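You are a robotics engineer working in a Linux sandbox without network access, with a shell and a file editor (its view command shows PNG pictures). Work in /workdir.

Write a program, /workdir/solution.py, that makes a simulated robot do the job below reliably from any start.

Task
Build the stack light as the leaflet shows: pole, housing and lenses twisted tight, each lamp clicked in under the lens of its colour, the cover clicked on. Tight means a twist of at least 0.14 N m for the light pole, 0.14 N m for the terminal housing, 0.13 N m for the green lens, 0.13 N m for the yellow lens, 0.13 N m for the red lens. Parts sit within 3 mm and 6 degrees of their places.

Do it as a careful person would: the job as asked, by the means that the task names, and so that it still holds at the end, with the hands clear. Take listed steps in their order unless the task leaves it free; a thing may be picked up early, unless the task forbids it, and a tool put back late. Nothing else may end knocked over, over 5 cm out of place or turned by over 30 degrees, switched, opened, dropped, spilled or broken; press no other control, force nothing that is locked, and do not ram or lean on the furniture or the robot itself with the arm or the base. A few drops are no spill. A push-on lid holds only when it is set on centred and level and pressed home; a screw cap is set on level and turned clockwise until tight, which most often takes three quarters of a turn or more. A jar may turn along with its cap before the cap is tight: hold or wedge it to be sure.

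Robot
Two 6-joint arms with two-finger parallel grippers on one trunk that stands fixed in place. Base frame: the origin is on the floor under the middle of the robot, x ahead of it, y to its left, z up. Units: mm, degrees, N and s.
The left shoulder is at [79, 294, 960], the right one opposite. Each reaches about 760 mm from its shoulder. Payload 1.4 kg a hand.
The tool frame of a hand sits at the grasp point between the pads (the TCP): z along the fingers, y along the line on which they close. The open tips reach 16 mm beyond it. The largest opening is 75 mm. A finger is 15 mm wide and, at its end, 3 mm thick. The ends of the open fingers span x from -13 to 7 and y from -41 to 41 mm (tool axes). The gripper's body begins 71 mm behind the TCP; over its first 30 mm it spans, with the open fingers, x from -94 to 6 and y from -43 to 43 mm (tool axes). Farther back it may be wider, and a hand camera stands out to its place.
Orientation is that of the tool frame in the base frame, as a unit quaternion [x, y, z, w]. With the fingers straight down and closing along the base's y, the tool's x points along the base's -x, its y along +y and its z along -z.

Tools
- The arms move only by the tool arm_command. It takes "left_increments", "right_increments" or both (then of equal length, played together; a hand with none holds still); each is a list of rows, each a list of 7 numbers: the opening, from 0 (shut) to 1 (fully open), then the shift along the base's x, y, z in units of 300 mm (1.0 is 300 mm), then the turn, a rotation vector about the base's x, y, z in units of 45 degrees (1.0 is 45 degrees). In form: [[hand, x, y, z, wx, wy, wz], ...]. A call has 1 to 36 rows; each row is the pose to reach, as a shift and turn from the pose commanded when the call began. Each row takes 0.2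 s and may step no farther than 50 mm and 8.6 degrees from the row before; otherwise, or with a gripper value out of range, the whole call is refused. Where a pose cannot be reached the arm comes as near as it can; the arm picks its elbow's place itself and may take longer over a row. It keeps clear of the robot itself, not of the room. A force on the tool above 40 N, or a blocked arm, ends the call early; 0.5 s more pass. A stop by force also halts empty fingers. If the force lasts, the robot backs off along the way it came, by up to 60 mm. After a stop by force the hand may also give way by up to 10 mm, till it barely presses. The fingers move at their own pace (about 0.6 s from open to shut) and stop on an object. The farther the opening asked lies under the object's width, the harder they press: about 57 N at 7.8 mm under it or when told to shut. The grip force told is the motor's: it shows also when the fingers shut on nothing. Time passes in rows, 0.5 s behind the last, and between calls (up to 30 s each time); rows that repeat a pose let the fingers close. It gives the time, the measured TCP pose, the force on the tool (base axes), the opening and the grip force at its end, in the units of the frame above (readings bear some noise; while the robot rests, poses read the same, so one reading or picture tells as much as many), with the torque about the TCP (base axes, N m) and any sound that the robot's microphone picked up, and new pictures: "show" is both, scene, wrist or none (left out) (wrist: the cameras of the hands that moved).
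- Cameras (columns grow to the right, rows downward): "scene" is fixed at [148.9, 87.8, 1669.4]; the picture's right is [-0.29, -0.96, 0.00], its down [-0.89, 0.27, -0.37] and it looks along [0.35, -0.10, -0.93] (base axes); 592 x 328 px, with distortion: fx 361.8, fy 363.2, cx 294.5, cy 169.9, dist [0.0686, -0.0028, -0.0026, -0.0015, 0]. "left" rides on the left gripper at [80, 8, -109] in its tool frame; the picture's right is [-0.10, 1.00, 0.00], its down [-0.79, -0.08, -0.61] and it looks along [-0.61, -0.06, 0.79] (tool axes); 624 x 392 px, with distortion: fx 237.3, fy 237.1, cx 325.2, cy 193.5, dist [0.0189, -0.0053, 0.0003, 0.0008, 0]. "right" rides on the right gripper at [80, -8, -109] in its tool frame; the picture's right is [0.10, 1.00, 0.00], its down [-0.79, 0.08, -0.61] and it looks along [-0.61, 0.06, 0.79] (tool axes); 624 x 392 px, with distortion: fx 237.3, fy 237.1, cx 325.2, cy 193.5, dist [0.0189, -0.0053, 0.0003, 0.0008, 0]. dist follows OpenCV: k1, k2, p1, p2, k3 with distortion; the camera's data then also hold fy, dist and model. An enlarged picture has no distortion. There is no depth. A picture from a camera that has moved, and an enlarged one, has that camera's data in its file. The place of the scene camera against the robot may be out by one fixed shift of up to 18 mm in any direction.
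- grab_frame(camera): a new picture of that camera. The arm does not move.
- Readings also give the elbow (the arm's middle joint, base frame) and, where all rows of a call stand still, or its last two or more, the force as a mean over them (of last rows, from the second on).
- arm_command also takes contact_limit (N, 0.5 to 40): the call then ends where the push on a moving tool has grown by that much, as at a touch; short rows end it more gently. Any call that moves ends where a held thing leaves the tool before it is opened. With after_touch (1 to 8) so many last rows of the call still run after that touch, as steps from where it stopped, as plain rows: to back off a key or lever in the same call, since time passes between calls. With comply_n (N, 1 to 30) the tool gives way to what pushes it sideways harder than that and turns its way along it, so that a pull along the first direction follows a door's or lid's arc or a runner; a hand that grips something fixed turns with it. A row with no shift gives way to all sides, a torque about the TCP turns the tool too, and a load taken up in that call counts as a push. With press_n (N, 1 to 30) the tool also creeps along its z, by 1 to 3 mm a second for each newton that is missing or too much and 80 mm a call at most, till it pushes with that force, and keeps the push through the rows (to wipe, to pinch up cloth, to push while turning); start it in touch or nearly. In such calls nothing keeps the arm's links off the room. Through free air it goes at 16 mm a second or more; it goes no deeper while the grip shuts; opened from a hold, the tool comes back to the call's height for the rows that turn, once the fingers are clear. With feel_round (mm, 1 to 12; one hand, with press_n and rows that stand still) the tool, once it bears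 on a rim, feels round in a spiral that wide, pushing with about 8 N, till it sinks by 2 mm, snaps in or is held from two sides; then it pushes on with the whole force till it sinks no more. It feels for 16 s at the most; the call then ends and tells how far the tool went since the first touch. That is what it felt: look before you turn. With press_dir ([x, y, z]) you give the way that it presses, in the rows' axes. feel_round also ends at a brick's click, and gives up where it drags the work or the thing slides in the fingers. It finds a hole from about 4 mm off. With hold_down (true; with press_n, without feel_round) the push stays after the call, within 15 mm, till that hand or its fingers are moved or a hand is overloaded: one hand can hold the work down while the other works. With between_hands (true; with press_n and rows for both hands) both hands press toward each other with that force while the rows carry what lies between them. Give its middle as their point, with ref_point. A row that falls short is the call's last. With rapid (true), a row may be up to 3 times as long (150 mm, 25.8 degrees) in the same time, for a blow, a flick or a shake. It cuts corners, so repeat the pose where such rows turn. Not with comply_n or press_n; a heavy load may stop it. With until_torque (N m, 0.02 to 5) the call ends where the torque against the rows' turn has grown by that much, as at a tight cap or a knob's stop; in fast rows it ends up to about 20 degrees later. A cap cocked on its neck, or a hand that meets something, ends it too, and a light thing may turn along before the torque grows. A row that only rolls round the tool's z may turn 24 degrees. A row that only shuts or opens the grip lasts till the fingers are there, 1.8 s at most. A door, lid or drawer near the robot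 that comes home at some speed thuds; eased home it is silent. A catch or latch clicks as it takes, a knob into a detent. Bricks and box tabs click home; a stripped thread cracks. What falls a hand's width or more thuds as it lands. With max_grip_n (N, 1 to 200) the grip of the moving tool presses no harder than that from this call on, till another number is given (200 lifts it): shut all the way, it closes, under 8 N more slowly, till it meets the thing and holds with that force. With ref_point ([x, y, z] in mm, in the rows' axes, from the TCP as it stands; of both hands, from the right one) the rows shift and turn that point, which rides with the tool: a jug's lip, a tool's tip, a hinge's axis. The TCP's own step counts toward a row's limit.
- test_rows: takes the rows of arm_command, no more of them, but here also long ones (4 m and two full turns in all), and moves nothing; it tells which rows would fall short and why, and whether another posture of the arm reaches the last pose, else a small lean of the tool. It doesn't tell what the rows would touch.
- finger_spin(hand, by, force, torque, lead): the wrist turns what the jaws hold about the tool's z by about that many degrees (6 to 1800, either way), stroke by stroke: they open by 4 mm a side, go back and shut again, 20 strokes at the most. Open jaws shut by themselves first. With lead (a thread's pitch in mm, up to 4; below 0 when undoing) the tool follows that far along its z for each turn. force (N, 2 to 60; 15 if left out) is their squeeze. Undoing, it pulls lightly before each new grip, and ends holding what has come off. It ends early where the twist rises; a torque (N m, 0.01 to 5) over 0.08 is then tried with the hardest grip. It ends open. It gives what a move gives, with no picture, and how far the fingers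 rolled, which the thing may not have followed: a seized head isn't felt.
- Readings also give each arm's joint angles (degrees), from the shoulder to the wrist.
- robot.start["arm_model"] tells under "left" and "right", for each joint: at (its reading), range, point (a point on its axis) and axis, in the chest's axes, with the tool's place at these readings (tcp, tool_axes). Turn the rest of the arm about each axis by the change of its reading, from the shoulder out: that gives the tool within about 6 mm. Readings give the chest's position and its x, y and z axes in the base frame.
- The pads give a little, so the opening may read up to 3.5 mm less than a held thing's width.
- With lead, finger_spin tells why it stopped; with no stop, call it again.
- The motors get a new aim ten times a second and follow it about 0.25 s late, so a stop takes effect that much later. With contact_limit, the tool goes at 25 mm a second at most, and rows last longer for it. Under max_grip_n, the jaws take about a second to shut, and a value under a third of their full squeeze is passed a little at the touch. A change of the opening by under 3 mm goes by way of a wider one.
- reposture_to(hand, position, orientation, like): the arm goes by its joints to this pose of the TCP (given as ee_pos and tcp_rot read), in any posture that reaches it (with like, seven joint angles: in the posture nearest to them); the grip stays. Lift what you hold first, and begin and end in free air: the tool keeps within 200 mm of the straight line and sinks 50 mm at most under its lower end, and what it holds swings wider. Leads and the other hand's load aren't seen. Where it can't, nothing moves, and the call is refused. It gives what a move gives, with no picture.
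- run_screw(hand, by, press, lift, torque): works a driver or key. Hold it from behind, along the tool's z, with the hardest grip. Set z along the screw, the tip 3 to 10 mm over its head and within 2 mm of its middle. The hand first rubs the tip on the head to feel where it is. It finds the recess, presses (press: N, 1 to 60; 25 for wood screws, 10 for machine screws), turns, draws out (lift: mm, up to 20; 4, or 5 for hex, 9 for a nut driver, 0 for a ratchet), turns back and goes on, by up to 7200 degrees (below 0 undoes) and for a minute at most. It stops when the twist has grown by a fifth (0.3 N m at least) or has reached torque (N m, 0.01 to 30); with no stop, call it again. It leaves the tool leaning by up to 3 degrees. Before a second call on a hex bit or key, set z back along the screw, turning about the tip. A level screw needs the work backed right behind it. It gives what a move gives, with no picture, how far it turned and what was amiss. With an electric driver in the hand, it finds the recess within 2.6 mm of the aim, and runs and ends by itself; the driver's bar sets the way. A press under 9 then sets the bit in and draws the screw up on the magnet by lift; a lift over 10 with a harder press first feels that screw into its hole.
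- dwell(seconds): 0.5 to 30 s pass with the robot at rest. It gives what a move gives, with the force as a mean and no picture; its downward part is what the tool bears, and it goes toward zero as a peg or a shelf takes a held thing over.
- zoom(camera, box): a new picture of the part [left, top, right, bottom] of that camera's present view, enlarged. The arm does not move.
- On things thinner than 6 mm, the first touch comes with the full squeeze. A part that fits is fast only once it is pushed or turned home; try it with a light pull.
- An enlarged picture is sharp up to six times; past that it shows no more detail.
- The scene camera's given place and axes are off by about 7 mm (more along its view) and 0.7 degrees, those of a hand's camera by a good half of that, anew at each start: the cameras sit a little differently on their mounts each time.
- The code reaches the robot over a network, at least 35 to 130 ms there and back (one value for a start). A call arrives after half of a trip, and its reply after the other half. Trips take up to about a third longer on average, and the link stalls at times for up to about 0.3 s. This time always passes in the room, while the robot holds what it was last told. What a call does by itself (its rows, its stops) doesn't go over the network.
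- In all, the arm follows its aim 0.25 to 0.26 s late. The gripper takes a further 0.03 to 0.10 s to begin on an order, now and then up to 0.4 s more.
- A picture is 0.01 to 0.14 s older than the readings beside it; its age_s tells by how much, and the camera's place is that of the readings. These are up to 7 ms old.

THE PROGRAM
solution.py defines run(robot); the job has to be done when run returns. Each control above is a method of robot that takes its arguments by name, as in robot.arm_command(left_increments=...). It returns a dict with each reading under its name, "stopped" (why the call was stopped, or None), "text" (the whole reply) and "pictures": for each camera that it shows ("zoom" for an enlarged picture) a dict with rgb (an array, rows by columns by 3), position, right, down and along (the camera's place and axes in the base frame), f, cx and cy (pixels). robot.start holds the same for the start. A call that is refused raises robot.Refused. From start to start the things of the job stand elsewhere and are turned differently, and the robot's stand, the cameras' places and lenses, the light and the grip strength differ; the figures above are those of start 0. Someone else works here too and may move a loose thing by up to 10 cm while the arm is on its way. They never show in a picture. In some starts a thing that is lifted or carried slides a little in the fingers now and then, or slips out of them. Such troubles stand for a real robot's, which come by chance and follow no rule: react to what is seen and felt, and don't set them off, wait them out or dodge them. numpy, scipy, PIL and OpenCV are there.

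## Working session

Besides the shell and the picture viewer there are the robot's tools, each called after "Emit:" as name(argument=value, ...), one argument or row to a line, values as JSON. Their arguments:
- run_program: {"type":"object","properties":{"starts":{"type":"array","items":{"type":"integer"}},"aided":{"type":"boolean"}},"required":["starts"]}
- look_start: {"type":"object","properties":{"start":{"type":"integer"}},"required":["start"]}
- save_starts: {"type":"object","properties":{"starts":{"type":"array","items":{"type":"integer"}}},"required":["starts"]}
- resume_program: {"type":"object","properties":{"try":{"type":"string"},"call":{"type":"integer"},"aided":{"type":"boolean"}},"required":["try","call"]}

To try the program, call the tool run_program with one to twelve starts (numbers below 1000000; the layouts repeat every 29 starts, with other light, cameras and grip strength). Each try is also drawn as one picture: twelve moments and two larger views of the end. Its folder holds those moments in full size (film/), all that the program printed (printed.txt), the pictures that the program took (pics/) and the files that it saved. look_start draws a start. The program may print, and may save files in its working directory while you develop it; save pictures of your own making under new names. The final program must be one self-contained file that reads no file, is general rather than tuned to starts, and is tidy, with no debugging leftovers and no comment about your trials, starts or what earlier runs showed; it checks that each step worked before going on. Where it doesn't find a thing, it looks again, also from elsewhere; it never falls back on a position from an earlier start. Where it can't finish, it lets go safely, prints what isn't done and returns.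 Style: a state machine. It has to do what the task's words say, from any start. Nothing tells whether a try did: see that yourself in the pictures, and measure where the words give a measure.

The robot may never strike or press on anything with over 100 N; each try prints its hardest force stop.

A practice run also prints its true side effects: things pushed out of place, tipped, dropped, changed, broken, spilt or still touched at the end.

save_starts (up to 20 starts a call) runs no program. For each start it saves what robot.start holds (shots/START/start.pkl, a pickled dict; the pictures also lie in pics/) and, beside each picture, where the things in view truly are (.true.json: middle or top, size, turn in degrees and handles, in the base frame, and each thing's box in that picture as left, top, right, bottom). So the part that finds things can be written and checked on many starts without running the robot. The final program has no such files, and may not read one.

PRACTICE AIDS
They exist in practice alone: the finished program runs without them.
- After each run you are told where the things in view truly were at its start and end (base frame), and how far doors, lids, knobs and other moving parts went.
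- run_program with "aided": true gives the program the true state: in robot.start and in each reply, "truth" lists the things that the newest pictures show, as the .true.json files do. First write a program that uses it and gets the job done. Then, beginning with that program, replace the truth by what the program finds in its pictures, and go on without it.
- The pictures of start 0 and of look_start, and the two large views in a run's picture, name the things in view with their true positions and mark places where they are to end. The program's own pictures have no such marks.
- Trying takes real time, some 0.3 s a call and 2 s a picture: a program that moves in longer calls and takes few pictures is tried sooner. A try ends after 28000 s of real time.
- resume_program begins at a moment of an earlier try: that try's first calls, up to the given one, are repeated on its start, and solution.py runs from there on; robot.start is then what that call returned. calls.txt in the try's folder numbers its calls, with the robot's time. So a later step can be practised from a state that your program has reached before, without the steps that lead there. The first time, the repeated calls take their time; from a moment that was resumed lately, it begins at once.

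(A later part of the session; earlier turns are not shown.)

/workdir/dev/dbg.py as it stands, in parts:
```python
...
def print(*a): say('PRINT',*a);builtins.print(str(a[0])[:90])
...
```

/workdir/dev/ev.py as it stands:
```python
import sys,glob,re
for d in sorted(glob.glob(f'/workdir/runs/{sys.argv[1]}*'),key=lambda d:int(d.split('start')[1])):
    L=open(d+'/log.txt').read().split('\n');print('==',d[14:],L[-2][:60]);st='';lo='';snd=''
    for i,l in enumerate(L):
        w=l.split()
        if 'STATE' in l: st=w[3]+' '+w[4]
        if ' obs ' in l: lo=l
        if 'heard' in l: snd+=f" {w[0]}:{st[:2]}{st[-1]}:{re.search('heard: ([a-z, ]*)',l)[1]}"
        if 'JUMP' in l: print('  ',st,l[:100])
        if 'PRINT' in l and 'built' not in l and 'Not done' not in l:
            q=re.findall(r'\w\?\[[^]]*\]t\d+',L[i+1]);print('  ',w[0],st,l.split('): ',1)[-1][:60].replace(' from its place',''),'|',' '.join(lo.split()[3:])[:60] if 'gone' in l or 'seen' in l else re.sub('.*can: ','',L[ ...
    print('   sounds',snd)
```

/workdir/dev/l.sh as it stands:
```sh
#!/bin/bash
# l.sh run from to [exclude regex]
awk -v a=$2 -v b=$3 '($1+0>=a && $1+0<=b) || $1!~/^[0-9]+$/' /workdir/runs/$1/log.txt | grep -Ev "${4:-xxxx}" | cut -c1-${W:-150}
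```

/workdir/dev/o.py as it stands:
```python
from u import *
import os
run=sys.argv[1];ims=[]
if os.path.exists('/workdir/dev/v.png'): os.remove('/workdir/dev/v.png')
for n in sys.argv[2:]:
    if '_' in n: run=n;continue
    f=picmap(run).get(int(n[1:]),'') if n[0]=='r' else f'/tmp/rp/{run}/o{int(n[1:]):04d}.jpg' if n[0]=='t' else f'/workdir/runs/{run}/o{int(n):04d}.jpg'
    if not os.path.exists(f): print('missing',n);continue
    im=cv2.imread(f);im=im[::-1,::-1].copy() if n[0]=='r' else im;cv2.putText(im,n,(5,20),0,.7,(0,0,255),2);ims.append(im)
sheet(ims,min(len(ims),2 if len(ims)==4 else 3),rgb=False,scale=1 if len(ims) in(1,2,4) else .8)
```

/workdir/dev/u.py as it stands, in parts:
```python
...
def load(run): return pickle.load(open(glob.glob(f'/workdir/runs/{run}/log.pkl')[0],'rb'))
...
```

Emit:
run_program(
  starts=[11,12,13,15,16,17,19,22,23,24,26,27],
  aided=true,
)

```text
start 11: the program ran to its end; ended at 1599 s after 799 calls; force stops 0; side effects: none; picture: runs/026_start11/film.png
truly, at the start (base frame, mm): light foot middle [445.0, -4.0, 754.0], turned -144.0 degrees; light pole middle [286.0, -112.0, 769.0], turned 138.0 degrees; terminal housing middle [422.0, 119.0, 760.0], turned 70.0 degrees; green lamp insert middle [613.0, -6.0, 757.0], turned -128.0 degrees; green lens middle [746.0, -255.0, 766.0], turned -101.0 degrees; yellow lamp insert middle [588.0, -318.0, 757.0], turned -159.0 degrees; yellow lens middle [659.0, -85.0, 766.0], turned 179.0 degrees; red lamp insert middle [511.0, 50.0, 757.0], turned 176.0 degrees; red lens middle [331.0, -66.0, 766.0], turned -129.0 degrees; top cover middle [299.0, 69.0, 747.0], turned -70.0 degrees; guard post middle [257.0, 213.0, 755.0], turned -45.0 degrees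; guard post middle [205.0, 257.0, 755.0], turned -45.0 degrees; guard post middle [152.0, 301.0, 755.0], turned -45.0 degrees; lamp holder middle [523.0, -219.0, 747.0], turned -45.0 degrees
truly, at the end (base frame, mm): light foot middle [367.0, 199.0, 754.0], turned 135.0 degrees; light pole middle [367.0, 199.0, 790.0], turned 151.0 degrees; terminal housing middle [367.0, 199.0, 830.0], turned -19.0 degrees; green lens middle [367.0, 199.0, 871.0], turned 167.0 degrees; yellow lens middle [367.0, 199.0, 917.0], turned 77.0 degrees; red lens middle [367.0, 199.0, 963.0], turned 151.0 degrees; top cover middle [367.0, 199.0, 991.0], turned -32.0 degrees; guard post middle [205.0, 257.0, 755.0], turned -45.0 degrees; guard post middle [257.0, 213.0, 755.0], turned -45.0 degrees; guard post middle [152.0, 301.0, 755.0], turned -45.0 degrees; lamp holder middle [523.0, -219.0, 747.0], turned -45.0 degrees; bench guard leaflet middle [215.0, 696.0, 873.0], turned -45.0 degrees; stack light leaflet middle [674.0, 256.0, 873.0], turned -41.0 degrees
The stack light is built.

start 12: the program ran to its end; ended at 1625 s after 812 calls; force stops 0; side effects: none; picture: runs/026_start12/film.png
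truly, at the start (base frame, mm): light foot middle [512.0, 51.0, 754.0], turned -173.0 degrees; light pole middle [355.0, -70.0, 769.0], turned -132.0 degrees; terminal housing middle [409.0, 182.0, 760.0], turned 180.0 degrees; green lamp insert middle [477.0, 158.0, 757.0], turned -125.0 degrees; green lens middle [667.0, -75.0, 766.0], turned 147.0 degrees; yellow lamp insert middle [627.0, -188.0, 757.0], turned -111.0 degrees; yellow lens middle [459.0, 260.0, 766.0], turned 65.0 degrees; red lamp insert middle [489.0, 200.0, 757.0], turned 82.0 degrees; red lens middle [651.0, 104.0, 766.0], turned 72.0 degrees; top cover middle [336.0, 73.0, 747.0], turned -42.0 degrees; guard post middle [222.0, 319.0, 755.0], turned -45.0 degrees; guard post middle [169.0, 363.0, 755.0], turned -45.0 degrees; lamp holder middle [488.0, -113.0, 747.0], turned -45.0 degrees; guard post middle [117.0, 407.0, 755.0], turned -45.0 degrees; stack light leaflet middle [721.0, 271.0, 873.0], turned -43.0 degrees
truly, at the end (base frame, mm): light foot middle [344.0, 289.0, 754.0], turned 100.0 degrees; light pole middle [344.0, 289.0, 790.0], turned 151.0 degrees; terminal housing middle [344.0, 289.0, 830.0], turned 103.0 degrees; green lens middle [344.0, 289.0, 871.0], turned 37.0 degrees; yellow lens middle [344.0, 289.0, 917.0], turned -93.0 degrees; red lens middle [344.0, 289.0, 963.0], turned -25.0 degrees; top cover middle [344.0, 289.0, 991.0], turned -5.0 degrees; guard post middle [222.0, 319.0, 755.0], turned -45.0 degrees; guard post middle [169.0, 363.0, 755.0], turned -45.0 degrees; guard post middle [117.0, 407.0, 755.0], turned -45.0 degrees; lamp holder middle [488.0, -113.0, 747.0], turned -45.0 degrees
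pick (green lens): the green lens is gone from its place
The stack light is built.

start 13: the program ran to its end; ended at 1302 s after 700 calls; force stops 0; side effects: none; picture: runs/026_start13/film.png
truly, at the start (base frame, mm): light foot middle [515.0, 75.0, 754.0], turned 98.0 degrees; light pole middle [278.0, -68.0, 769.0], turned -95.0 degrees; terminal housing middle [400.0, -28.0, 760.0], turned -57.0 degrees; green lamp insert middle [468.0, -54.0, 757.0], turned 15.0 degrees; green lens middle [332.0, 138.0, 766.0], turned 178.0 degrees; yellow lamp insert middle [531.0, -133.0, 757.0], turned 47.0 degrees; yellow lens middle [443.0, 179.0, 766.0], turned -176.0 degrees; red lamp insert middle [639.0, -169.0, 757.0], turned -49.0 degrees; red lens middle [559.0, -78.0, 766.0], turned -29.0 degrees; top cover middle [384.0, 306.0, 747.0], turned 136.0 degrees; guard post middle [222.0, 249.0, 755.0], turned -45.0 degrees; guard post middle [169.0, 292.0, 755.0], turned -45.0 degrees; guard post middle [117.0, 336.0, 755.0], turned -45.0 degrees; lamp holder middle [488.0, -184.0, 747.0], turned -45.0 degrees; stack light leaflet middle [693.0, 242.0, 873.0], turned -49.0 degrees
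truly, at the end (base frame, mm): light foot middle [327.0, 105.0, 754.0], turned -18.0 degrees; light pole middle [327.0, 105.0, 790.0], turned -179.0 degrees; terminal housing middle [327.0, 105.0, 830.0], turned -144.0 degrees; green lens middle [327.0, 105.0, 871.0], turned 10.0 degrees; yellow lens middle [327.0, 105.0, 917.0], turned 28.0 degrees; red lens middle [327.0, 105.0, 963.0], turned -143.0 degrees; top cover middle [327.0, 105.0, 991.0], turned 100.0 degrees; guard post middle [222.0, 249.0, 755.0], turned -45.0 degrees; guard post middle [169.0, 292.0, 755.0], turned -45.0 degrees; guard post middle [117.0, 336.0, 755.0], turned -45.0 degrees; lamp holder middle [488.0, -184.0, 747.0], turned -45.0 degrees
The stack light is built.

start 15: the program ran to its end; ended at 1626 s after 805 calls; force stops 0; side effects: none; picture: runs/026_start15/film.png
truly, at the start (base frame, mm): light foot middle [506.0, -36.0, 754.0], turned -96.0 degrees; light pole middle [393.0, 126.0, 769.0], turned -140.0 degrees; terminal housing middle [476.0, 248.0, 760.0], turned -57.0 degrees; green lamp insert middle [428.0, -110.0, 757.0], turned -74.0 degrees; green lens middle [463.0, -261.0, 766.0], turned -48.0 degrees; yellow lamp insert middle [686.0, -291.0, 757.0], turned 172.0 degrees; yellow lens middle [373.0, 7.0, 766.0], turned -128.0 degrees; red lamp insert middle [323.0, 127.0, 757.0], turned -140.0 degrees; red lens middle [668.0, -186.0, 766.0], turned 18.0 degrees; top cover middle [430.0, 174.0, 747.0], turned 61.0 degrees; guard post middle [257.0, 213.0, 755.0], turned -45.0 degrees; guard post middle [205.0, 257.0, 755.0], turned -45.0 degrees; guard post middle [152.0, 301.0, 755.0], turned -45.0 degrees; lamp holder middle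 [523.0, -219.0, 747.0], turned -45.0 degrees
truly, at the end (base frame, mm): light foot middle [388.0, 382.0, 754.0], turned -151.0 degrees; light pole middle [388.0, 382.0, 790.0], turned 144.0 degrees; terminal housing middle [388.0, 382.0, 830.0], turned -128.0 degrees; green lens middle [388.0, 382.0, 871.0], turned -133.0 degrees; yellow lens middle [388.0, 382.0, 917.0], turned 151.0 degrees; red lens middle [388.0, 382.0, 963.0], turned -3.0 degrees; top cover middle [388.0, 382.0, 991.0], turned 93.0 degrees; guard post middle [205.0, 257.0, 755.0], turned -45.0 degrees; guard post middle [257.0, 213.0, 755.0], turned -45.0 degrees; guard post middle [152.0, 301.0, 755.0], turned -45.0 degrees; lamp holder middle [523.0, -219.0, 747.0], turned -45.0 degrees; bench guard leaflet middle [215.0, 696.0, 873.0], turned -45.0 degrees
The stack light is built.

start 16: the program ran to its end; ended at 1676 s after 844 calls; force stops 0; side effects: none; picture: runs/026_start16/film.png
truly, at the start (base frame, mm): light foot middle [420.0, 27.0, 754.0], turned 124.0 degrees; light pole middle [221.0, 76.0, 769.0], turned 171.0 degrees; terminal housing middle [502.0, 96.0, 760.0], turned 63.0 degrees; green lamp insert middle [405.0, -119.0, 757.0], turned 158.0 degrees; green lens middle [751.0, -116.0, 766.0], turned 32.0 degrees; yellow lamp insert middle [592.0, -123.0, 757.0], turned 76.0 degrees; yellow lens middle [315.0, -82.0, 766.0], turned -13.0 degrees; red lamp insert middle [636.0, -110.0, 757.0], turned 33.0 degrees; red lens middle [550.0, -7.0, 766.0], turned -77.0 degrees; top cover middle [314.0, 151.0, 747.0], turned -86.0 degrees; lamp holder middle [488.0, -184.0, 747.0], turned -45.0 degrees; guard post middle [222.0, 249.0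, 755.0], turned -45.0 degrees; guard post middle [169.0, 292.0, 755.0], turned -45.0 degrees; guard post middle [117.0, 336.0, 755.0], turned -45.0 degrees; stack light leaflet middle [695.0, 212.0, 873.0], turned -52.0 degrees
truly, at the end (base frame, mm): light foot middle [355.0, 241.0, 754.0], turned 39.0 degrees; light pole middle [355.0, 241.0, 790.0], turned 66.0 degrees; terminal housing middle [355.0, 241.0, 830.0], turned -20.0 degrees; green lens middle [355.0, 241.0, 871.0], turned -35.0 degrees; yellow lens middle [355.0, 241.0, 917.0], turned -108.0 degrees; red lens middle [355.0, 241.0, 963.0], turned -171.0 degrees; top cover middle [355.0, 241.0, 991.0], turned -31.0 degrees; guard post middle [222.0, 249.0, 755.0], turned -45.0 degrees; guard post middle [169.0, 292.0, 755.0], turned -45.0 degrees; guard post middle [117.0, 336.0, 755.0], turned -45.0 degrees; lamp holder middle [488.0, -184.0, 747.0], turned -45.0 degrees
The stack light is built.

start 17: the program ran to its end; ended at 1377 s after 706 calls; force stops 0; side effects: none; picture: runs/026_start17/film.png
truly, at the start (base frame, mm): light foot middle [534.0, 46.0, 754.0], turned 135.0 degrees; light pole middle [604.0, 92.0, 769.0], turned -50.0 degrees; terminal housing middle [480.0, 191.0, 760.0], turned -52.0 degrees; green lamp insert middle [446.0, -117.0, 757.0], turned -10.0 degrees; green lens middle [617.0, -8.0, 766.0], turned -37.0 degrees; yellow lamp insert middle [308.0, 45.0, 757.0], turned -94.0 degrees; yellow lens middle [382.0, 174.0, 766.0], turned 87.0 degrees; red lamp insert middle [479.0, 102.0, 757.0], turned -68.0 degrees; red lens middle [570.0, 176.0, 766.0], turned 54.0 degrees; top cover middle [339.0, 328.0, 747.0], turned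 152.0 degrees; guard post middle [257.0, 355.0, 755.0], turned -45.0 degrees; lamp holder middle [523.0, -78.0, 747.0], turned -45.0 degrees; guard post middle [205.0, 398.0, 755.0], turned -45.0 degrees; guard post middle [152.0, 442.0, 755.0], turned -45.0 degrees; stack light leaflet middle [695.0, 344.0, 873.0], turned -34.0 degrees
truly, at the end (base frame, mm): light foot middle [295.0, 130.0, 754.0], turned 6.0 degrees; light pole middle [295.0, 130.0, 790.0], turned 162.0 degrees; terminal housing middle [295.0, 130.0, 830.0], turned -165.0 degrees; green lens middle [295.0, 130.0, 871.0], turned 151.0 degrees; yellow lens middle [295.0, 130.0, 917.0], turned -78.0 degrees; red lens middle [295.0, 130.0, 963.0], turned -82.0 degrees; top cover middle [295.0, 130.0, 991.0], turned 122.0 degrees; guard post middle [257.0, 355.0, 755.0], turned -45.0 degrees; guard post middle [152.0, 442.0, 755.0], turned -45.0 degrees; stack light leaflet middle [695.0, 344.0, 873.0], turned -34.0 degrees
The stack light is built.

start 19: the program ran to its end; ended at 1649 s after 758 calls; force stops 0; side effects: none; picture: runs/026_start19/film.png
truly, at the start (base frame, mm): light foot middle [593.0, 49.0, 754.0], turned -55.0 degrees; light pole middle [484.0, 65.0, 769.0], turned -46.0 degrees; terminal housing middle [398.0, -93.0, 760.0], turned -30.0 degrees; green lamp insert middle [380.0, -23.0, 757.0], turned -19.0 degrees; green lens middle [556.0, -144.0, 766.0], turned 147.0 degrees; yellow lamp insert middle [558.0, -37.0, 757.0], turned 81.0 degrees; yellow lens middle [381.0, 181.0, 766.0], turned 151.0 degrees; red lamp insert middle [505.0, -114.0, 757.0], turned -157.0 degrees; red lens middle [439.0, 109.0, 766.0], turned -147.0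 degrees; top cover middle [467.0, 0.0, 747.0], turned 130.0 degrees; lamp holder middle [488.0, -184.0, 747.0], turned -45.0 degrees; guard post middle [222.0, 249.0, 755.0], turned -45.0 degrees; guard post middle [169.0, 292.0, 755.0], turned -45.0 degrees; guard post middle [117.0, 336.0, 755.0], turned -45.0 degrees
truly, at the end (base frame, mm): light foot middle [300.0, 117.0, 754.0], turned -170.0 degrees; terminal housing middle [300.0, 117.0, 830.0], turned 45.0 degrees; green lamp insert middle [358.0, 150.0, 748.0], turned 29.0 degrees; green lens middle [556.0, -144.0, 766.0], turned 147.0 degrees; yellow lamp insert middle [558.0, -37.0, 757.0], turned 81.0 degrees; yellow lens middle [407.0, -32.0, 766.0], turned 103.0 degrees; red lamp insert middle [505.0, -114.0, 757.0], turned -157.0 degrees; red lens middle [439.0, 109.0, 766.0], turned -147.0 degrees; top cover middle [519.0, 21.0, 747.0], turned 114.0 degrees; guard post middle [222.0, 249.0, 755.0], turned -45.0 degrees; guard post middle [169.0, 292.0, 755.0], turned -45.0 degrees; guard post middle [117.0, 336.0, 755.0], turned -45.0 degrees; lamp holder middle [488.0, -184.0, 747.0], turned -45.0 degrees; stack light leaflet middle [646.0, 287.0, 873.0], turned -43.0 degrees
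pick (light foot): stopped in row 10 (left hand): the held thing left the tool; the comman
pick (light foot): the light foot is gone from its place
pick (light foot): stopped in row 11 (left hand): the arm was blocked; the commanded pose 
set_down (light foot): stopped in row 8 (left hand): the held thing left the tool; the com
set_on (terminal housing): stopped in row 10 (left hand): the held thing left the tool; th
pick (green lamp): the green lamp is gone from its place
pick (green lamp): the green lamp is gone from its place
pick (green lamp): the green lamp is gone from its place
pick (green lamp): the green lamp is gone from its place
pick (green lamp): the green lamp is gone from its place
pick (green lamp): the green lamp is gone from its place
pick (green lamp): the green lamp is gone from its place
pick (green lamp): the green lamp is gone from its place
pick (green lamp): the green lamp is gone from its place
pick (green lamp): the green lamp is gone from its place
pick (green lamp): the green lamp is gone from its place
pick (green lamp): the green lamp is gone from its place
Not done: green lamp, green lens, yellow lamp, yellow lens, red lamp, red lens, top cover

start 22: the program ran to its end; ended at 1490 s after 733 calls; force stops 0; side effects: none; picture: runs/026_start22/film.png
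truly, at the start (base frame, mm): light foot middle [297.0, 71.0, 754.0], turned -47.0 degrees; light pole middle [396.0, 265.0, 769.0], turned 151.0 degrees; terminal housing middle [393.0, 166.0, 760.0], turned -118.0 degrees; green lamp insert middle [687.0, 20.0, 757.0], turned 98.0 degrees; green lens middle [655.0, -80.0, 766.0], turned -59.0 degrees; yellow lamp insert middle [307.0, -59.0, 757.0], turned -38.0 degrees; yellow lens middle [434.0, 92.0, 766.0], turned -73.0 degrees; red lamp insert middle [544.0, -37.0, 757.0], turned 42.0 degrees; red lens middle [529.0, 73.0, 766.0], turned -133.0 degrees; top cover middle [307.0, 338.0, 747.0], turned -46.0 degrees; lamp holder middle [453.0, -78.0, 747.0], turned -45.0 degrees; guard post middle [186.0, 355.0, 755.0], turned -45.0 degrees; stack light leaflet middle [579.0, 349.0, 873.0], turned -60.0 degrees
truly, at the end (base frame, mm): light foot middle [301.0, 73.0, 754.0], turned -142.0 degrees; light pole middle [301.0, 73.0, 790.0], turned -9.0 degrees; terminal housing middle [301.0, 73.0, 830.0], turned 123.0 degrees; green lens middle [301.0, 73.0, 871.0], turned 172.0 degrees; yellow lens middle [301.0, 73.0, 917.0], turned 133.0 degrees; red lens middle [301.0, 73.0, 963.0], turned 95.0 degrees; top cover middle [301.0, 73.0, 991.0], turned -134.0 degrees; guard post middle [186.0, 355.0, 755.0], turned -45.0 degrees; stack light leaflet middle [579.0, 349.0, 873.0], turned -60.0 degrees; lamp holder middle [453.0, -78.0, 747.0], turned -45.0 degrees
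pick (terminal housing): the terminal housing is gone from its place
The stack light is built.

start 23: the program ran to its end; ended at 1332 s after 673 calls; force stops 0; side effects: none; picture: runs/026_start23/film.png
truly, at the start (base frame, mm): light foot middle [579.0, -66.0, 754.0], turned -129.0 degrees; light pole middle [340.0, 111.0, 769.0], turned 157.0 degrees; terminal housing middle [444.0, -23.0, 760.0], turned 69.0 degrees; green lamp insert middle [549.0, 14.0, 757.0], turned 177.0 degrees; green lens middle [711.0, -190.0, 766.0], turned -137.0 degrees; yellow lamp insert middle [318.0, -18.0, 757.0], turned -34.0 degrees; yellow lens middle [420.0, 232.0, 766.0], turned -54.0 degrees; red lamp insert middle [482.0, 180.0, 757.0], turned -29.0 degrees; red lens middle [375.0, -132.0, 766.0], turned -30.0 degrees; top cover middle [268.0, 178.0, 747.0], turned -116.0 degrees; guard post middle [222.0, 249.0, 755.0], turned -45.0 degrees; lamp holder middle [488.0, -184.0, 747.0], turned -45.0 degrees; guard post middle [169.0, 292.0, 755.0], turned -45.0 degrees; guard post middle [117.0, 336.0, 755.0], turned -45.0 degrees; stack light leaflet middle [735.0, 195.0, 873.0], turned -45.0 degrees
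truly, at the end (base frame, mm): light foot middle [389.0, 361.0, 754.0], turned 134.0 degrees; light pole middle [389.0, 361.0, 790.0], turned 95.0 degrees; terminal housing middle [389.0, 361.0, 830.0], turned 26.0 degrees; green lens middle [389.0, 361.0, 871.0], turned 135.0 degrees; yellow lens middle [389.0, 361.0, 917.0], turned -173.0 degrees; red lens middle [389.0, 361.0, 963.0], turned -81.0 degrees; top cover middle [389.0, 361.0, 991.0], turned -40.0 degrees; guard post middle [222.0, 249.0, 755.0], turned -45.0 degrees; guard post middle [169.0, 292.0, 755.0], turned -45.0 degrees; guard post middle [117.0, 336.0, 755.0], turned -45.0 degrees; lamp holder middle [488.0, -184.0, 747.0], turned -45.0 degrees
pick (green lens): the green lens is gone from its place
The stack light is built.

start 24: the program ran to its end; ended at 1400 s after 736 calls; force stops 0; side effects: none; picture: runs/026_start24/film.png
truly, at the start (base frame, mm): light foot middle [491.0, 85.0, 754.0], turned 48.0 degrees; light pole middle [291.0, 114.0, 769.0], turned 12.0 degrees; terminal housing middle [355.0, 41.0, 760.0], turned -158.0 degrees; green lamp insert middle [496.0, -51.0, 757.0], turned -122.0 degrees; green lens middle [573.0, -30.0, 766.0], turned -57.0 degrees; yellow lamp insert middle [435.0, -130.0, 757.0], turned 172.0 degrees; yellow lens middle [317.0, 369.0, 766.0], turned 31.0 degrees; red lamp insert middle [347.0, -65.0, 757.0], turned -157.0 degrees; red lens middle [627.0, 57.0, 766.0], turned 26.0 degrees; top cover middle [401.0, 135.0, 747.0], turned -146.0 degrees; guard post middle [186.0, 355.0, 755.0], turned -45.0 degrees; guard post middle [134.0, 398.0, 755.0], turned -45.0 degrees; guard post middle [82.0, 442.0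, 755.0], turned -45.0 degrees; stack light leaflet middle [671.0, 252.0, 873.0], turned -50.0 degrees; lamp holder middle [453.0, -78.0, 747.0], turned -45.0 degrees
truly, at the end (base frame, mm): light foot middle [355.0, 246.0, 754.0], turned -49.0 degrees; light pole middle [355.0, 246.0, 790.0], turned -87.0 degrees; terminal housing middle [355.0, 246.0, 830.0], turned 115.0 degrees; green lens middle [355.0, 246.0, 871.0], turned 162.0 degrees; yellow lens middle [355.0, 246.0, 917.0], turned -157.0 degrees; red lens middle [355.0, 246.0, 963.0], turned -99.0 degrees; top cover middle [355.0, 246.0, 991.0], turned -130.0 degrees; guard post middle [134.0, 398.0, 755.0], turned -45.0 degrees; guard post middle [82.0, 442.0, 755.0], turned -45.0 degrees; stack light leaflet middle [671.0, 252.0, 873.0], turned -50.0 degrees; lamp holder middle [453.0, -78.0, 747.0], turned -45.0 degrees
set_down (light foot): stopped in row 1 (left hand): the held thing left the tool; the com
pick (light foot): the light foot is gone from its place
The stack light is built.

start 26: the program ran to its end; ended at 1352 s after 692 calls; force stops 0; side effects: none; picture: runs/026_start26/film.png
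truly, at the start (base frame, mm): light foot middle [489.0, 70.0, 754.0], turned -46.0 degrees; light pole middle [521.0, -63.0, 769.0], turned -147.0 degrees; terminal housing middle [350.0, -30.0, 760.0], turned -13.0 degrees; green lamp insert middle [380.0, 69.0, 757.0], turned -176.0 degrees; green lens middle [567.0, 10.0, 766.0], turned -173.0 degrees; yellow lamp insert middle [693.0, -72.0, 757.0], turned 80.0 degrees; yellow lens middle [398.0, 146.0, 766.0], turned 79.0 degrees; red lamp insert middle [409.0, 26.0, 757.0], turned -176.0 degrees; red lens middle [670.0, 55.0, 766.0], turned -133.0 degrees; top cover middle [352.0, 248.0, 747.0], turned -117.0 degrees; lamp holder middle [488.0, -113.0, 747.0], turned -45.0 degrees; guard post middle [222.0, 319.0, 755.0], turned -45.0 degrees; guard post middle [169.0, 363.0, 755.0], turned -45.0 degrees; stack light leaflet middle [637.0, 339.0, 873.0], turned -50.0 degrees; guard post middle [117.0, 407.0, 755.0], turned -45.0 degrees
truly, at the end (base frame, mm): light foot middle [298.0, 119.0, 754.0], turned -174.0 degrees; terminal housing middle [298.0, 119.0, 830.0], turned -97.0 degrees; green lens middle [298.0, 119.0, 871.0], turned 14.0 degrees; yellow lens middle [298.0, 119.0, 917.0], turned -85.0 degrees; red lens middle [298.0, 119.0, 963.0], turned 119.0 degrees; top cover middle [298.0, 119.0, 991.0], turned -135.0 degrees; guard post middle [222.0, 319.0, 755.0], turned -45.0 degrees; guard post middle [169.0, 363.0, 755.0], turned -45.0 degrees; guard post middle [117.0, 407.0, 755.0], turned -45.0 degrees; stack light leaflet middle [637.0, 339.0, 873.0], turned -50.0 degrees; lamp holder middle [488.0, -113.0, 747.0], turned -45.0 degrees
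pick (top cover): the top cover is gone from its place
The stack light is built.

start 27: the program ran to its end; ended at 1591 s after 793 calls; force stops 0; side effects: none; picture: runs/026_start27/film.png
truly, at the start (base frame, mm): light foot middle [634.0, -64.0, 754.0], turned -31.0 degrees; light pole middle [410.0, 87.0, 769.0], turned -14.0 degrees; terminal housing middle [442.0, -14.0, 760.0], turned -44.0 degrees; green lamp insert middle [310.0, 73.0, 757.0], turned 168.0 degrees; green lens middle [548.0, -138.0, 766.0], turned 22.0 degrees; yellow lamp insert middle [470.0, -234.0, 757.0], turned -176.0 degrees; yellow lens middle [346.0, 144.0, 766.0], turned 120.0 degrees; red lamp insert middle [503.0, 116.0, 757.0], turned 94.0 degrees; red lens middle [438.0, 173.0, 766.0], turned -14.0 degrees; top cover middle [246.0, 104.0, 747.0], turned -121.0 degrees; lamp holder middle [417.0, -113.0, 747.0], turned -45.0 degrees; guard post middle [151.0, 319.0, 755.0], turned -45.0 degrees; guard post middle [99.0, 363.0, 755.0], turned -45.0 degrees
truly, at the end (base frame, mm): light foot middle [344.0, 369.0, 754.0], turned -102.0 degrees; terminal housing middle [344.0, 369.0, 830.0], turned -90.0 degrees; green lens middle [344.0, 369.0, 871.0], turned -86.0 degrees; yellow lens middle [344.0, 369.0, 917.0], turned 23.0 degrees; red lens middle [344.0, 369.0, 963.0], turned -85.0 degrees; top cover middle [344.0, 369.0, 991.0], turned -148.0 degrees; lamp holder middle [417.0, -113.0, 747.0], turned -45.0 degrees; stack light leaflet middle [662.0, 214.0, 873.0], turned -39.0 degrees
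pick (light foot): stopped in row 12 (left hand): the arm was blocked; the commanded pose 
The stack light is built.
```

```bash
cd /workdir/dev; cp ../solution.py sol026.py; python3 ev.py 026 | cut -c1-150; W=200 ./l.sh 026_start19 30 175 "obs|settle|pickmiss|claim|plan|fetch|recover"
```

```text
== 026_start11 799 1599s real 2320.52 cpu 97.0
   twist P 108 226s JUMP light pole 0.72 0.89 [ 0.03  0.03 -0.41  0.01  0.02  0.  ]
   set_on Y 602 1225s JUMP yellow lens 0.59 0.98 [-0.88  0.06 -0.62  0.03 -0.   -0.03]
   sounds  361:seg:snap 555:sey:snap 675:ser:snap 787:seC:snap
== 026_start12 812 1625s real 2360.53 cpu 111.89
   417 pick G the green lens is gone | left x1.0 G0.01 y0.89 R0.96 G?[517.0, 45.0, 766.0]t0
   sounds  354:prg:snap 580:sey:snap 680:ser:snap 800:seC:snap
== 026_start13 700 1302s real 2092.47 cpu 91.9
   sounds  377:seg:snap 474:sey:snap 593:ser:snap 688:seC:snap
== 026_start15 805 1626s real 2421.38 cpu 96.07
   sounds  365:prg:snap 534:sey:snap 648:ser:snap 793:seC:snap
== 026_start16 844 1676s real 2336.69 cpu 95.22
   sounds  369:seg:snap 543:pry:snap 704:prr:snap 832:seC:snap
== 026_start17 706 1377s real 2269.26 cpu 99.45
   set_on g 353 720s JUMP green lamp 0.79 0.92 [-0.04 -0.06  0.51 -0.01  0.    0.01]
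   sounds  371:seg:snap 479:sey:snap 603:ser:snap 697:prC:snap
== 026_start19 758 1649s real 2432.01 cpu 240.7
   45 pick F stopped in row 10 (left hand): the held thing left the tool; | 
   63 pick F the light foot is gone | left x1.7 F0.01 P1.00 G0.99 y0.96 F?[652.0, 7.0, 755.0]t0
   84 pick F stopped in row 11 (left hand): the arm was blocked; the comm | 
   114 set_down F stopped in row 8 (left hand): the held thing left the tool;  | 
   302 set_on H stopped in row 10 (left hand): the held thing left the tool; | 
   587 pick g the green lamp is gone | left x4.5 H0.81 g?[358.0, 150.0, 748.0]t90
   601 pick g the green lamp is gone | left x4.5 H0.71 g?[358.0, 150.0, 748.0]t90
   618 pick g the green lamp is gone | left x4.6 H0.65 g?[358.0, 150.0, 748.0]t90
   633 pick g the green lamp is gone | left x4.6 H0.76 g?[358.0, 150.0, 748.0]t90
   648 pick g the green lamp is gone | left x4.6 H0.69 g?[358.0, 150.0, 748.0]t90
   663 pick g the green lamp is gone | left x4.5 H0.85 g?[358.0, 150.0, 748.0]t90
   678 pick g the green lamp is gone | left x4.5 H0.75 g?[358.0, 150.0, 748.0]t90
   693 pick g the green lamp is gone | left x4.5 H0.84 g?[358.0, 150.0, 748.0]t90
   711 pick g the green lamp is gone | left x4.5 H0.71 g?[358.0, 150.0, 748.0]t90
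   726 pick g the green lamp is gone | left x4.5 H0.66 g?[358.0, 150.0, 748.0]t90
   741 pick g the green lamp is gone | left x4.5 H0.89 g?[358.0, 150.0, 748.0]t90
   756 pick g the green lamp is gone | left x4.5 H0.90 g?[358.0, 150.0, 748.0]t90
   sounds 
== 026_start22 733 1490s real 2369.73 cpu 101.73
   172 pick H the terminal housing is gone | left x1.0 F0.98 P0.98 H0.00 g1.00 G0.97 y1.00 Y0.96 R0.99 H?[352.0, 228.0, 760.0]t0
   sounds  409:prg:snap 516:pry:snap 616:ser:snap 724:prC:snap
== 026_start23 673 1332s real 2090.33 cpu 98.43
   385 pick G the green lens is gone | left x1.0 G0.00 R0.95 G?[511.0, -76.0, 766.0]t0
   sounds  347:seg:snap 482:sey:snap 573:ser:snap 661:seC:snap
== 026_start24 736 1400s real 2169.28 cpu 104.95
   42 set_down F stopped in row 1 (left hand): the held thing left the tool;  | 
   58 pick F the light foot is gone | left x1.6 F0.00 g1.00 G0.98 R0.99 F?[509.0, 175.0, 754.0]t0
   set_down F 82 176s JUMP light foot 0.68 0.81 [ 0.47 -0.01  0.68  0.   -0.   -0.  ]
   sounds  409:seg:snap 536:sey:snap 627:ser:snap 724:seC:snap
== 026_start26 692 1352s real 2154.97 cpu 102.6
   650 pick C the top cover is gone | left x3.4 C0.00 C?[396.0, 172.0, 747.0]t0
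   sounds  354:seg:snap 471:sey:snap 556:ser:snap 680:seC:snap
== 026_start27 793 1591s real 2342.32 cpu 93.73
   44 pick F stopped in row 12 (left hand): the arm was blocked; the comm | 
   set_on H 243 507s JUMP terminal housing 0.28 0.96 [-1.26 -0.    0.76 -0.    0.    0.  ]
   sounds  390:seg:snap 539:sey:snap 644:ser:snap 781:seC:snap
30 54s STATE pick F F left t25>25 [300. 120. 740.   0.   0.   1.] F2 P2 H2 g2 G1 y2 Y2 r2 R2 C2
43 98s clasp 33.2 34.0
44 100s REPLY ['stopped in row 10 (left hand): the held thing left the tool; the commanded pose is now the measured one']
45 101s PRINT pick (light foot): stopped in row 10 (left hand): the held thing left the tool; the commanded pose is now the measured one
49 106s STATE search F  F?[596.0, 48.0, 754.0]t0 P2 H2 g2 G2 y3 Y2 r3 R2 C3
57 118s refit [0.95 0.   0.01 0.   0.03 0.   0.01 0.01 0.   0.03 0.03 0.   0.   0.  ]
57 118s STATE pick F F left t33>33 [300. 120. 740.   0.   0.   1.] F2 P2 H2 g2 G2 y3 Y2 r3 R2 C3
63 130s PRINT pick (light foot): the light foot is gone from its place
63 130s STATE search F  F?[652.0, 7.0, 755.0]t0 P3 H2 g2 G2 y3 Y2 r3 R2 C3
73 147s refit [0.95 0.   0.   0.   0.01 0.01 0.03 0.02 0.03 0.02 0.   0.   0.01 0.  ]
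73 147s STATE pick F F left t48>48 [300. 120. 740.   0.   0.   1.] F2 P3 H2 g2 G2 y3 Y2 r3 R2 C3
82 164s clasp 33.2 34.0
83 167s REPLY ['stopped in row 11 (left hand): the arm was blocked; the commanded pose is now the measured one']
84 168s PRINT pick (light foot): stopped in row 11 (left hand): the arm was blocked; the commanded pose is now the measured one
86 172s STATE put_back F  F3t7 P3 H2 g2 G2 y3 Y2 r3 R2 C3
86 172s STATE set_down F  F3t7 P3 H2 g2 G2 y3 Y2 r3 R2 C3
89 178s inhand [15.52 -0.06 25.08 -0.74 -0.   -0.67]
100 199s refit [0.97 0.   0.   0.   0.   0.04 0.01 0.   0.   0.   0.   0.01 0.   0.01]
100 199s STATE pick F F left t25>25 [315.  90. 740.   0.   0.   1.] F2 P2 H2 g2 G3 y3 Y2 r3 R2 C3
111 222s clasp 33.0 34.0
112 225s STATE set_down F  F1 P2 H2 g2 G3 y3 Y2 r3 R2 C3
113 227s REPLY ['stopped in row 8 (left hand): the held thing left the tool; the commanded pose is now the measured one']
114 228s PRINT set_down (light foot): stopped in row 8 (left hand): the held thing left the tool; the commanded pose is now the measured one
116 231s STATE search F  F?[303.0, 26.0, 754.0]t0 P2 H2 g2 G3 y3 Y2 r3 R2 C3
127 266s refit [0.96 0.   0.01 0.03 0.   0.02 0.   0.01 0.   0.01 0.   0.01 0.01 0.  ]
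127 266s STATE pick F F left t25>25 [300. 120. 740.   0.   0.   1.] F2 P2 H2 g2 G3 y3 Y2 r3 R2 C3
135 278s clasp 33.0 34.0
136 281s STATE set_down F  F2 P2 H2 g2 G3 y3 Y2 r3 R2 C3
139 284s inhand [11.08 -0.09 28.34 -0.43 -0.   -0.91]
150 301s refit [0.96 0.   0.01 0.01 0.   0.   0.02 0.02 0.04 0.   0.   0.   0.   0.01]
150 301s STATE pick P P left t25>25 None F1 P2 H2 g2 G3 y3 Y1 r3 R2 C3
164 334s clasp 23.6 25.0
165 336s STATE set_on P  F1 P3 H2 g2 G3 y3 Y1 r3 R2 C3
168 340s inhand [13.7  -0.03 34.78 -0.43 -0.01 -0.91]
173 350s gauge P [ 1.03 -0.73 23.06] [-0.19  0.19] ([300.0, 117.0, 812.0], -65.0, 0, [300.0, 118.0], -131.0)
```

```bash
cd /workdir/dev && W=170 ./l.sh 026_start19 295 604 "obs|settle|pickmiss|claim|plan|fetch|recover|gauge [HP]|trim|turn|clasp"; python3 o.py 026_start19 $(grep -E "^(58[0-7]|59[5-9]|60[01]) .* obs" ../runs/026_start19/log.txt | cut -d' ' -f1 | uniq | tail -6)
```

```text
300 609s STATE set_on H  F1 P1 H2 g2 G3 y3 Y1 r3 R2 C3
301 611s REPLY ['stopped in row 10 (left hand): the held thing left the tool; the commanded pose is now the measured one']
302 612s PRINT set_on (terminal housing): stopped in row 10 (left hand): the held thing left the tool; the commanded pose is now the measured one
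304 615s STATE search H  F1 P1 H?[399.0, -94.0, 829.0]t0 g2 G3 y3 Y1 r3 R2 C3
312 640s refit [0.01 0.06 0.06 0.   0.02 0.07 0.28 0.06 0.02 0.   0.45 0.57 0.74 0.52]
328 684s refit [0.94 0.88 0.03 0.04 0.02 0.02 0.05 0.03 0.   0.02 0.04 0.03 0.04 0.02]
328 684s hollow 0.9759162
335 701s refit [0.42 0.97 0.02 0.49 0.54 0.   0.07 0.04 0.09 0.07 0.49 0.   0.02 0.06]
335 701s STATE pick H H right t54>-36 [327.68 -50.   765.05   0.87  -0.5    0.  ] F2 P1 H125 g174 G3 y3 Y2 r3 R2 C58
349 733s STATE set_down H  F1 P1 H3t179 g2t90 G3 y3 Y2 r3 R2 C2
352 740s inhand [-16.33   0.14  -4.46   0.8   -0.     0.59]
366 772s refit [0.03 0.11 0.02 0.03 0.02 0.05 0.03 0.15 0.05 0.03 0.01 0.04 0.   0.77]
366 772s STATE pick H H left t25>25 [422.32 -35.   765.05  -0.87  -0.5    0.  ] F1 P1 H2t90 g2t90 G2 y2 Y1 r2 R1 C1
377 798s STATE set_down H  F1 P1 H3t90 g2t90 G3 y2 Y1 r2 R1 C1
381 804s inhand [17.62 -0.09  1.8  -0.9  -0.    0.43]
395 834s refit [0.01 0.02 0.72 0.72 0.72 0.04 0.06 0.05 0.87 0.86 0.87 0.01 0.01 0.01]
395 834s STATE pick H H left t-42>48 [390. -45. 740.   0.   0.   1.] F1 P1 H2t90 g2t90 G2 y2 Y0 r2 R1 C1
409 868s STATE set_down H  F1 P1 H3t90 g2t90 G2 y2 Y1 r2 R1 C1
412 874s inhand [15.56 -0.13 23.19 -0.74  0.   -0.67]
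425 904s refit [0.89 0.28 0.04 0.01 0.13 0.02 0.   0.03 0.03 0.01 0.03 0.02 0.01 0.08]
425 904s STATE pick H H left t25>25 None F1 P0 H2 g2t90 G2 y2 Y1 r2 R1 C1
437 930s STATE set_on H  F1 P0 H3 g2t90 G2 y2 Y1 r2 R1 C1
440 933s inhand [ 9.52 -0.1  26.15 -0.43 -0.   -0.9 ]
455 966s entered [7.14 0.46]
461 974s STATE twist H  F2 P2 H2 g2t90 G2 y2 Y1 r2 R1 C1
561 1178s STATE pick g Y left t25>25 [405. -30. 740.   0.   0.   1.] F1 P1 H1 g2t90 G2 y2 Y1 r2 R1 C1
571 1198s STATE set_down g  F1 P1 H1 g2t90 G2 y2 Y3 r2 R1 C2
574 1203s inhand [13.28 -0.06 32.64 -0.43 -0.   -0.9 ]
582 1218s STATE pick g g left t0>25 [308.5  -59.72 747.85  -0.5    0.87   0.  ] F1 P1 H1 g2t90 G2 y2 Y1 r2 R1 C1
587 1226s PRINT pick (green lamp): the green lamp is gone from its place
588 1229s STATE search g  F1 P1 H1 g?[358.0, 150.0, 748.0]t90 G2 y2 Y1 r2 R1 C1
595 1247s refit [0.   0.06 0.01 0.   0.02 0.02 0.16 0.04 0.02 0.01 0.5  0.51 0.87 0.53]
595 1247s STATE pick g g left t0>25 [308.5  -59.72 747.85  -0.5    0.87   0.  ] F1 P1 H1 g2t90 G2 y2 Y1 r2 R1 C1
601 1263s PRINT pick (green lamp): the green lamp is gone from its place
603 1269s STATE search g  F1 P1 H1 g?[358.0, 150.0, 748.0]t90 G2 y2 Y1 r2 R1 C1
```

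View /workdir/dev/v.png

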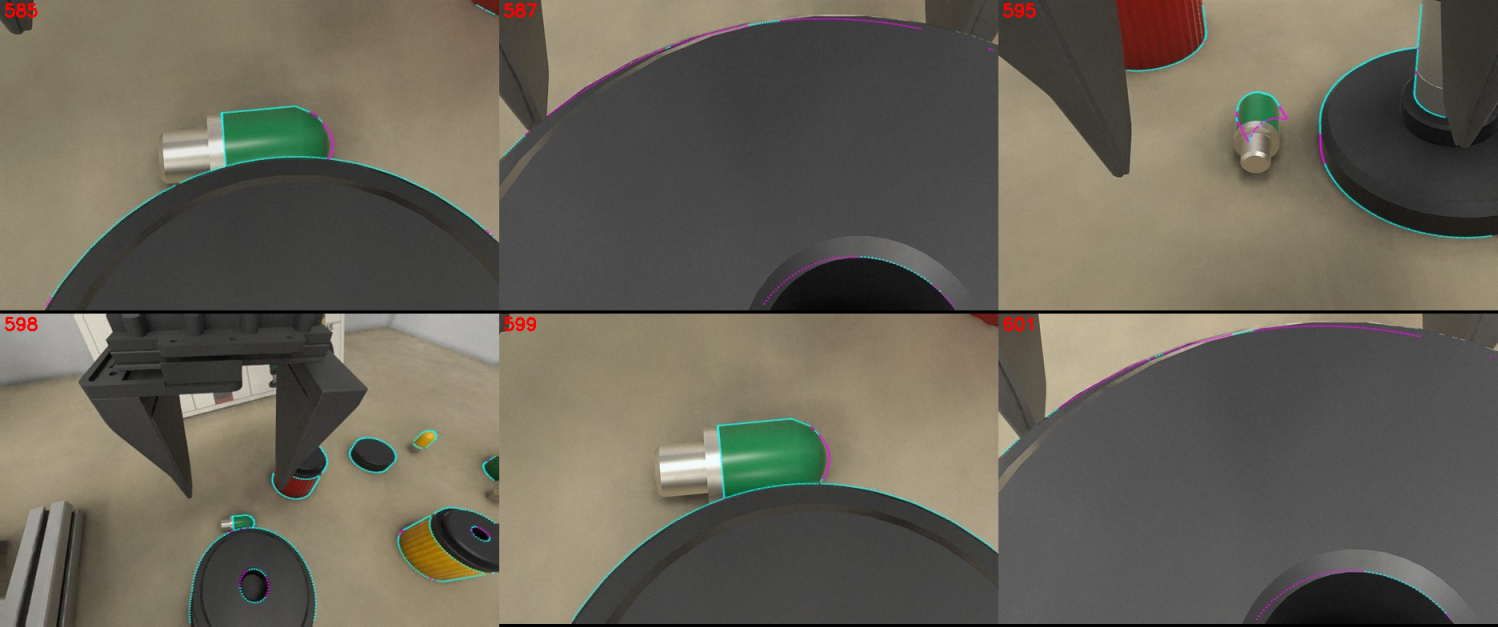

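```bash
cd /workdir/dev && cat > t25.py <<'E'
from u import *
def show(run,a,b,name='light foot',h='left'):
    L=load(run);print(run)
    for n in range(a,b+1):
        c,k,r=L[n];t=[(t['centre'],t['tilt']) for t in r.get('truth',[]) if t['name']==name]
        if h+'_ee_pos' in r: print(n,c[:5],len(k.get(h+'_increments',[])),r['time'],r[h+'_ee_pos'],r[h+'_opening'],r[h+'_grip_force'],r[h+'_contact_force'],np.delete(r[h+'_joint angles'],2)[1:4],t if r['pictures'] else '',(r.get('stopped') or '')[11:50])
        else: print(n,c,t)
if __name__=='__main__': show(sys.argv[1],int(sys.argv[2]),int(sys.argv[3]),*sys.argv[4:])
E
python3 t25.py 026_start19 42 47;python3 t25.py 026_start19 81 86; python3 t25.py 026_start19 110 115; python3 t25.py 026_start24 38 43; python3 t25.py 026_start27 41 45; python3 t25.py 026_start19 298 303 "terminal housing"; for r in ../runs/026*; do echo $r $(grep -m1 -B1 "clasp 3" $r/log.txt | cut -d' ' -f3-); done
```

```text
026_start19
42 arm_c 4 96.8 [591.7, 39.4, 776.8] 33.2 50.4 [2.5, -1.9, 0.4] [71.4 40.1 40.9]  
43 dwell 0 97.9 [591.7, 39.4, 776.8] 33.2 50.1 [1.1, -0.4, -0.5] [71.4 40.1 40.9]  
44 arm_c 10 100.3 [605.4, 35.5, 865.0] 0.0 34.5 [3.6, -1.5, -1.4] [69.4 25.5 53.2]  row 10 (left hand): the held thing left
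45 repos 0 101.1 [606.7, 33.9, 868.7] 0.0 34.4 [-3.3, 0.8, -1.6] [68.5 26.7 52. ]  
46 arm_c 3 102.3 [610.8, 32.2, 881.2] 0.0 34.6 [0.2, -0.1, 1.4] [68.6 24.1 53. ]  
47 dwell 0 103.3 [610.7, 32.2, 881.0] 0.0 34.3 [-0.1, 0.0, 0.8] [68.6 24.2 53. ]  
026_start19
81 zoom [([652.0, 7.0, 754.0], 0)]
82 arm_c 4 163.9 [645.5, 0.8, 777.6] 33.2 49.8 [-2.9, 1.6, 1.2] [69.  55.2  6.1]  
83 arm_c 11 167.1 [638.0, 6.2, 837.1] 33.2 49.6 [-0.7, 0.3, -5.1] [62.7 52.2 18.1]  row 11 (left hand): the arm was blocked
84 repos 0 167.9 [624.8, 12.4, 820.3] 33.2 49.9 [0.5, 0.5, -5.1] [63.2 52.7 21.1]  
85 arm_c 10 170.5 [624.1, 13.2, 890.7] 33.2 49.5 [-1.9, -0.1, -6.4] [59.8 43.5 33.5]  
86 dwell 0 171.5 [624.2, 13.1, 890.8] 33.2 49.6 [-1.1, 0.4, -7.4] [59.8 43.5 33.5]  
026_start19
110 zoom [([270.0, -31.0, 754.0], 0)]
111 arm_c 4 222.4 [266.8, -44.7, 776.5] 33.0 50.1 [-0.2, 0.3, -0.1] [ 29.9 119.1   3.4]  
112 arm_c 10 224.9 [269.4, -45.4, 846.2] 33.0 49.5 [1.1, -0.8, -7.5] [ 20.3 114.3  17.1]  
113 arm_c 8 227.3 [328.9, 69.9, 862.8] 0.0 39.1 [0.3, -0.5, 0.6] [  6.2 129.2  12.6]  row 8 (left hand): the held thing left 
114 repos 0 228.1 [328.8, 69.8, 862.8] 0.0 38.5 [-0.1, -1.0, 0.2] [  6.2 129.2  12.6]  
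115 arm_c 3 229.3 [328.8, 69.8, 862.8] 0.0 38.5 [0.1, -0.3, 0.4] [  6.2 129.2  12.6]  
026_start24
38 zoom [([491.0, 85.0, 754.0], 0)]
39 arm_c 4 89.6 [491.1, 81.2, 773.3] 33.2 50.1 [1.5, -0.2, -0.8] [44.4 93.3 15.3]  
40 arm_c 11 92.4 [510.7, 71.9, 883.7] 0.0 38.4 [-0.5, 0.4, -0.5] [33.9 86.2 26.4]  
41 arm_c 15 93.1 [511.5, 71.8, 884.3] 0.0 38.2 [0.5, -0.5, -0.4] [33.8 86.2 26.3]  row 1 (left hand): the held thing left 
42 repos 0 93.9 [511.4, 71.8, 884.3] 0.0 38.6 [-0.4, 0.6, -0.5] [33.8 86.2 26.3]  
43 arm_c 3 95.2 [511.4, 71.8, 884.3] 0.0 38.9 [0.1, -0.2, 0.1] [33.8 86.2 26.3]  
026_start27
41 arm_c 4 92.2 [626.5, -68.4, 778.3] 33.3 51.0 [-0.7, -0.2, -0.6] [75.  43.2 11.5]  
42 dwell 0 93.3 [626.5, -68.4, 778.3] 33.3 51.1 [0.0, 0.5, 0.6] [75.  43.2 11.5]  
43 arm_c 12 96.9 [616.8, -60.4, 826.4] 33.3 51.1 [0.2, 0.2, -5.1] [69.9 40.2 23.3]  row 12 (left hand): the arm was blocked
44 repos 0 97.7 [600.8, -50.0, 799.9] 33.3 51.0 [-3.0, 2.5, -5.9] [71.  41.1 26.8]  
45 arm_c 10 100.3 [604.9, -51.9, 898.5] 33.3 51.1 [-4.4, 2.8, -6.8] [68. 26. 42.]  
026_start19
298 zoom [([398.0, -93.0, 760.0], 0)]
299 arm_c 4 606.3 [394.3, -105.6, 773.4] 48.8 50.1 [-0.4, 0.3, 0.1] [52.3 78.6 21.6]  
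300 arm_c 10 608.9 [395.6, -105.1, 843.1] 48.8 49.8 [0.3, -1.2, -0.7] [45.9 73.4 32.9]  
301 arm_c 15 611.3 [354.8, 21.6, 908.7] 0.0 38.5 [-1.6, 1.6, -1.0] [ 15.4 105.3  31.3]  row 10 (left hand): the held thing left
302 repos 0 612.0 [354.9, 21.8, 908.8] 0.0 38.8 [1.1, 0.3, 0.4] [ 15.3 105.3  31.3]  
303 arm_c 3 613.2 [355.2, 22.0, 909.0] 0.0 39.0 [1.1, -0.3, 0.1] [ 15.3 105.3  31.3]  
../runs/026_start11 pickmiss [-0.22 -0.52 0.64] clasp 33.3 34.0
../runs/026_start12 pickmiss [ 0.56 -0.45 0.78] clasp 32.9 34.0
../runs/026_start13 pickmiss [ 0.87 -0.91 0.41] clasp 33.1 34.0
../runs/026_start15 pickmiss [ 0.62 -1.1 0.33] clasp 33.0 34.0
../runs/026_start16 pickmiss [-1.07 -0.71 0.77] clasp 33.1 34.0
../runs/026_start17 pickmiss [-0.54 1.17 1.21] clasp 33.2 34.0
../runs/026_start19 pickmiss [0.01 0.17 0.66] clasp 33.2 34.0
../runs/026_start22
../runs/026_start23 pickmiss [0.48 1.16 1.63] clasp 33.1 34.0
../runs/026_start24 pickmiss [ 0.45 -0.18 0.52] clasp 33.2 34.0
../runs/026_start26 pickmiss [-0.18 1.07 1.16] clasp 33.1 34.0
../runs/026_start27 pickmiss [-0.95 1.42 0.96] clasp 33.3 34.0
```

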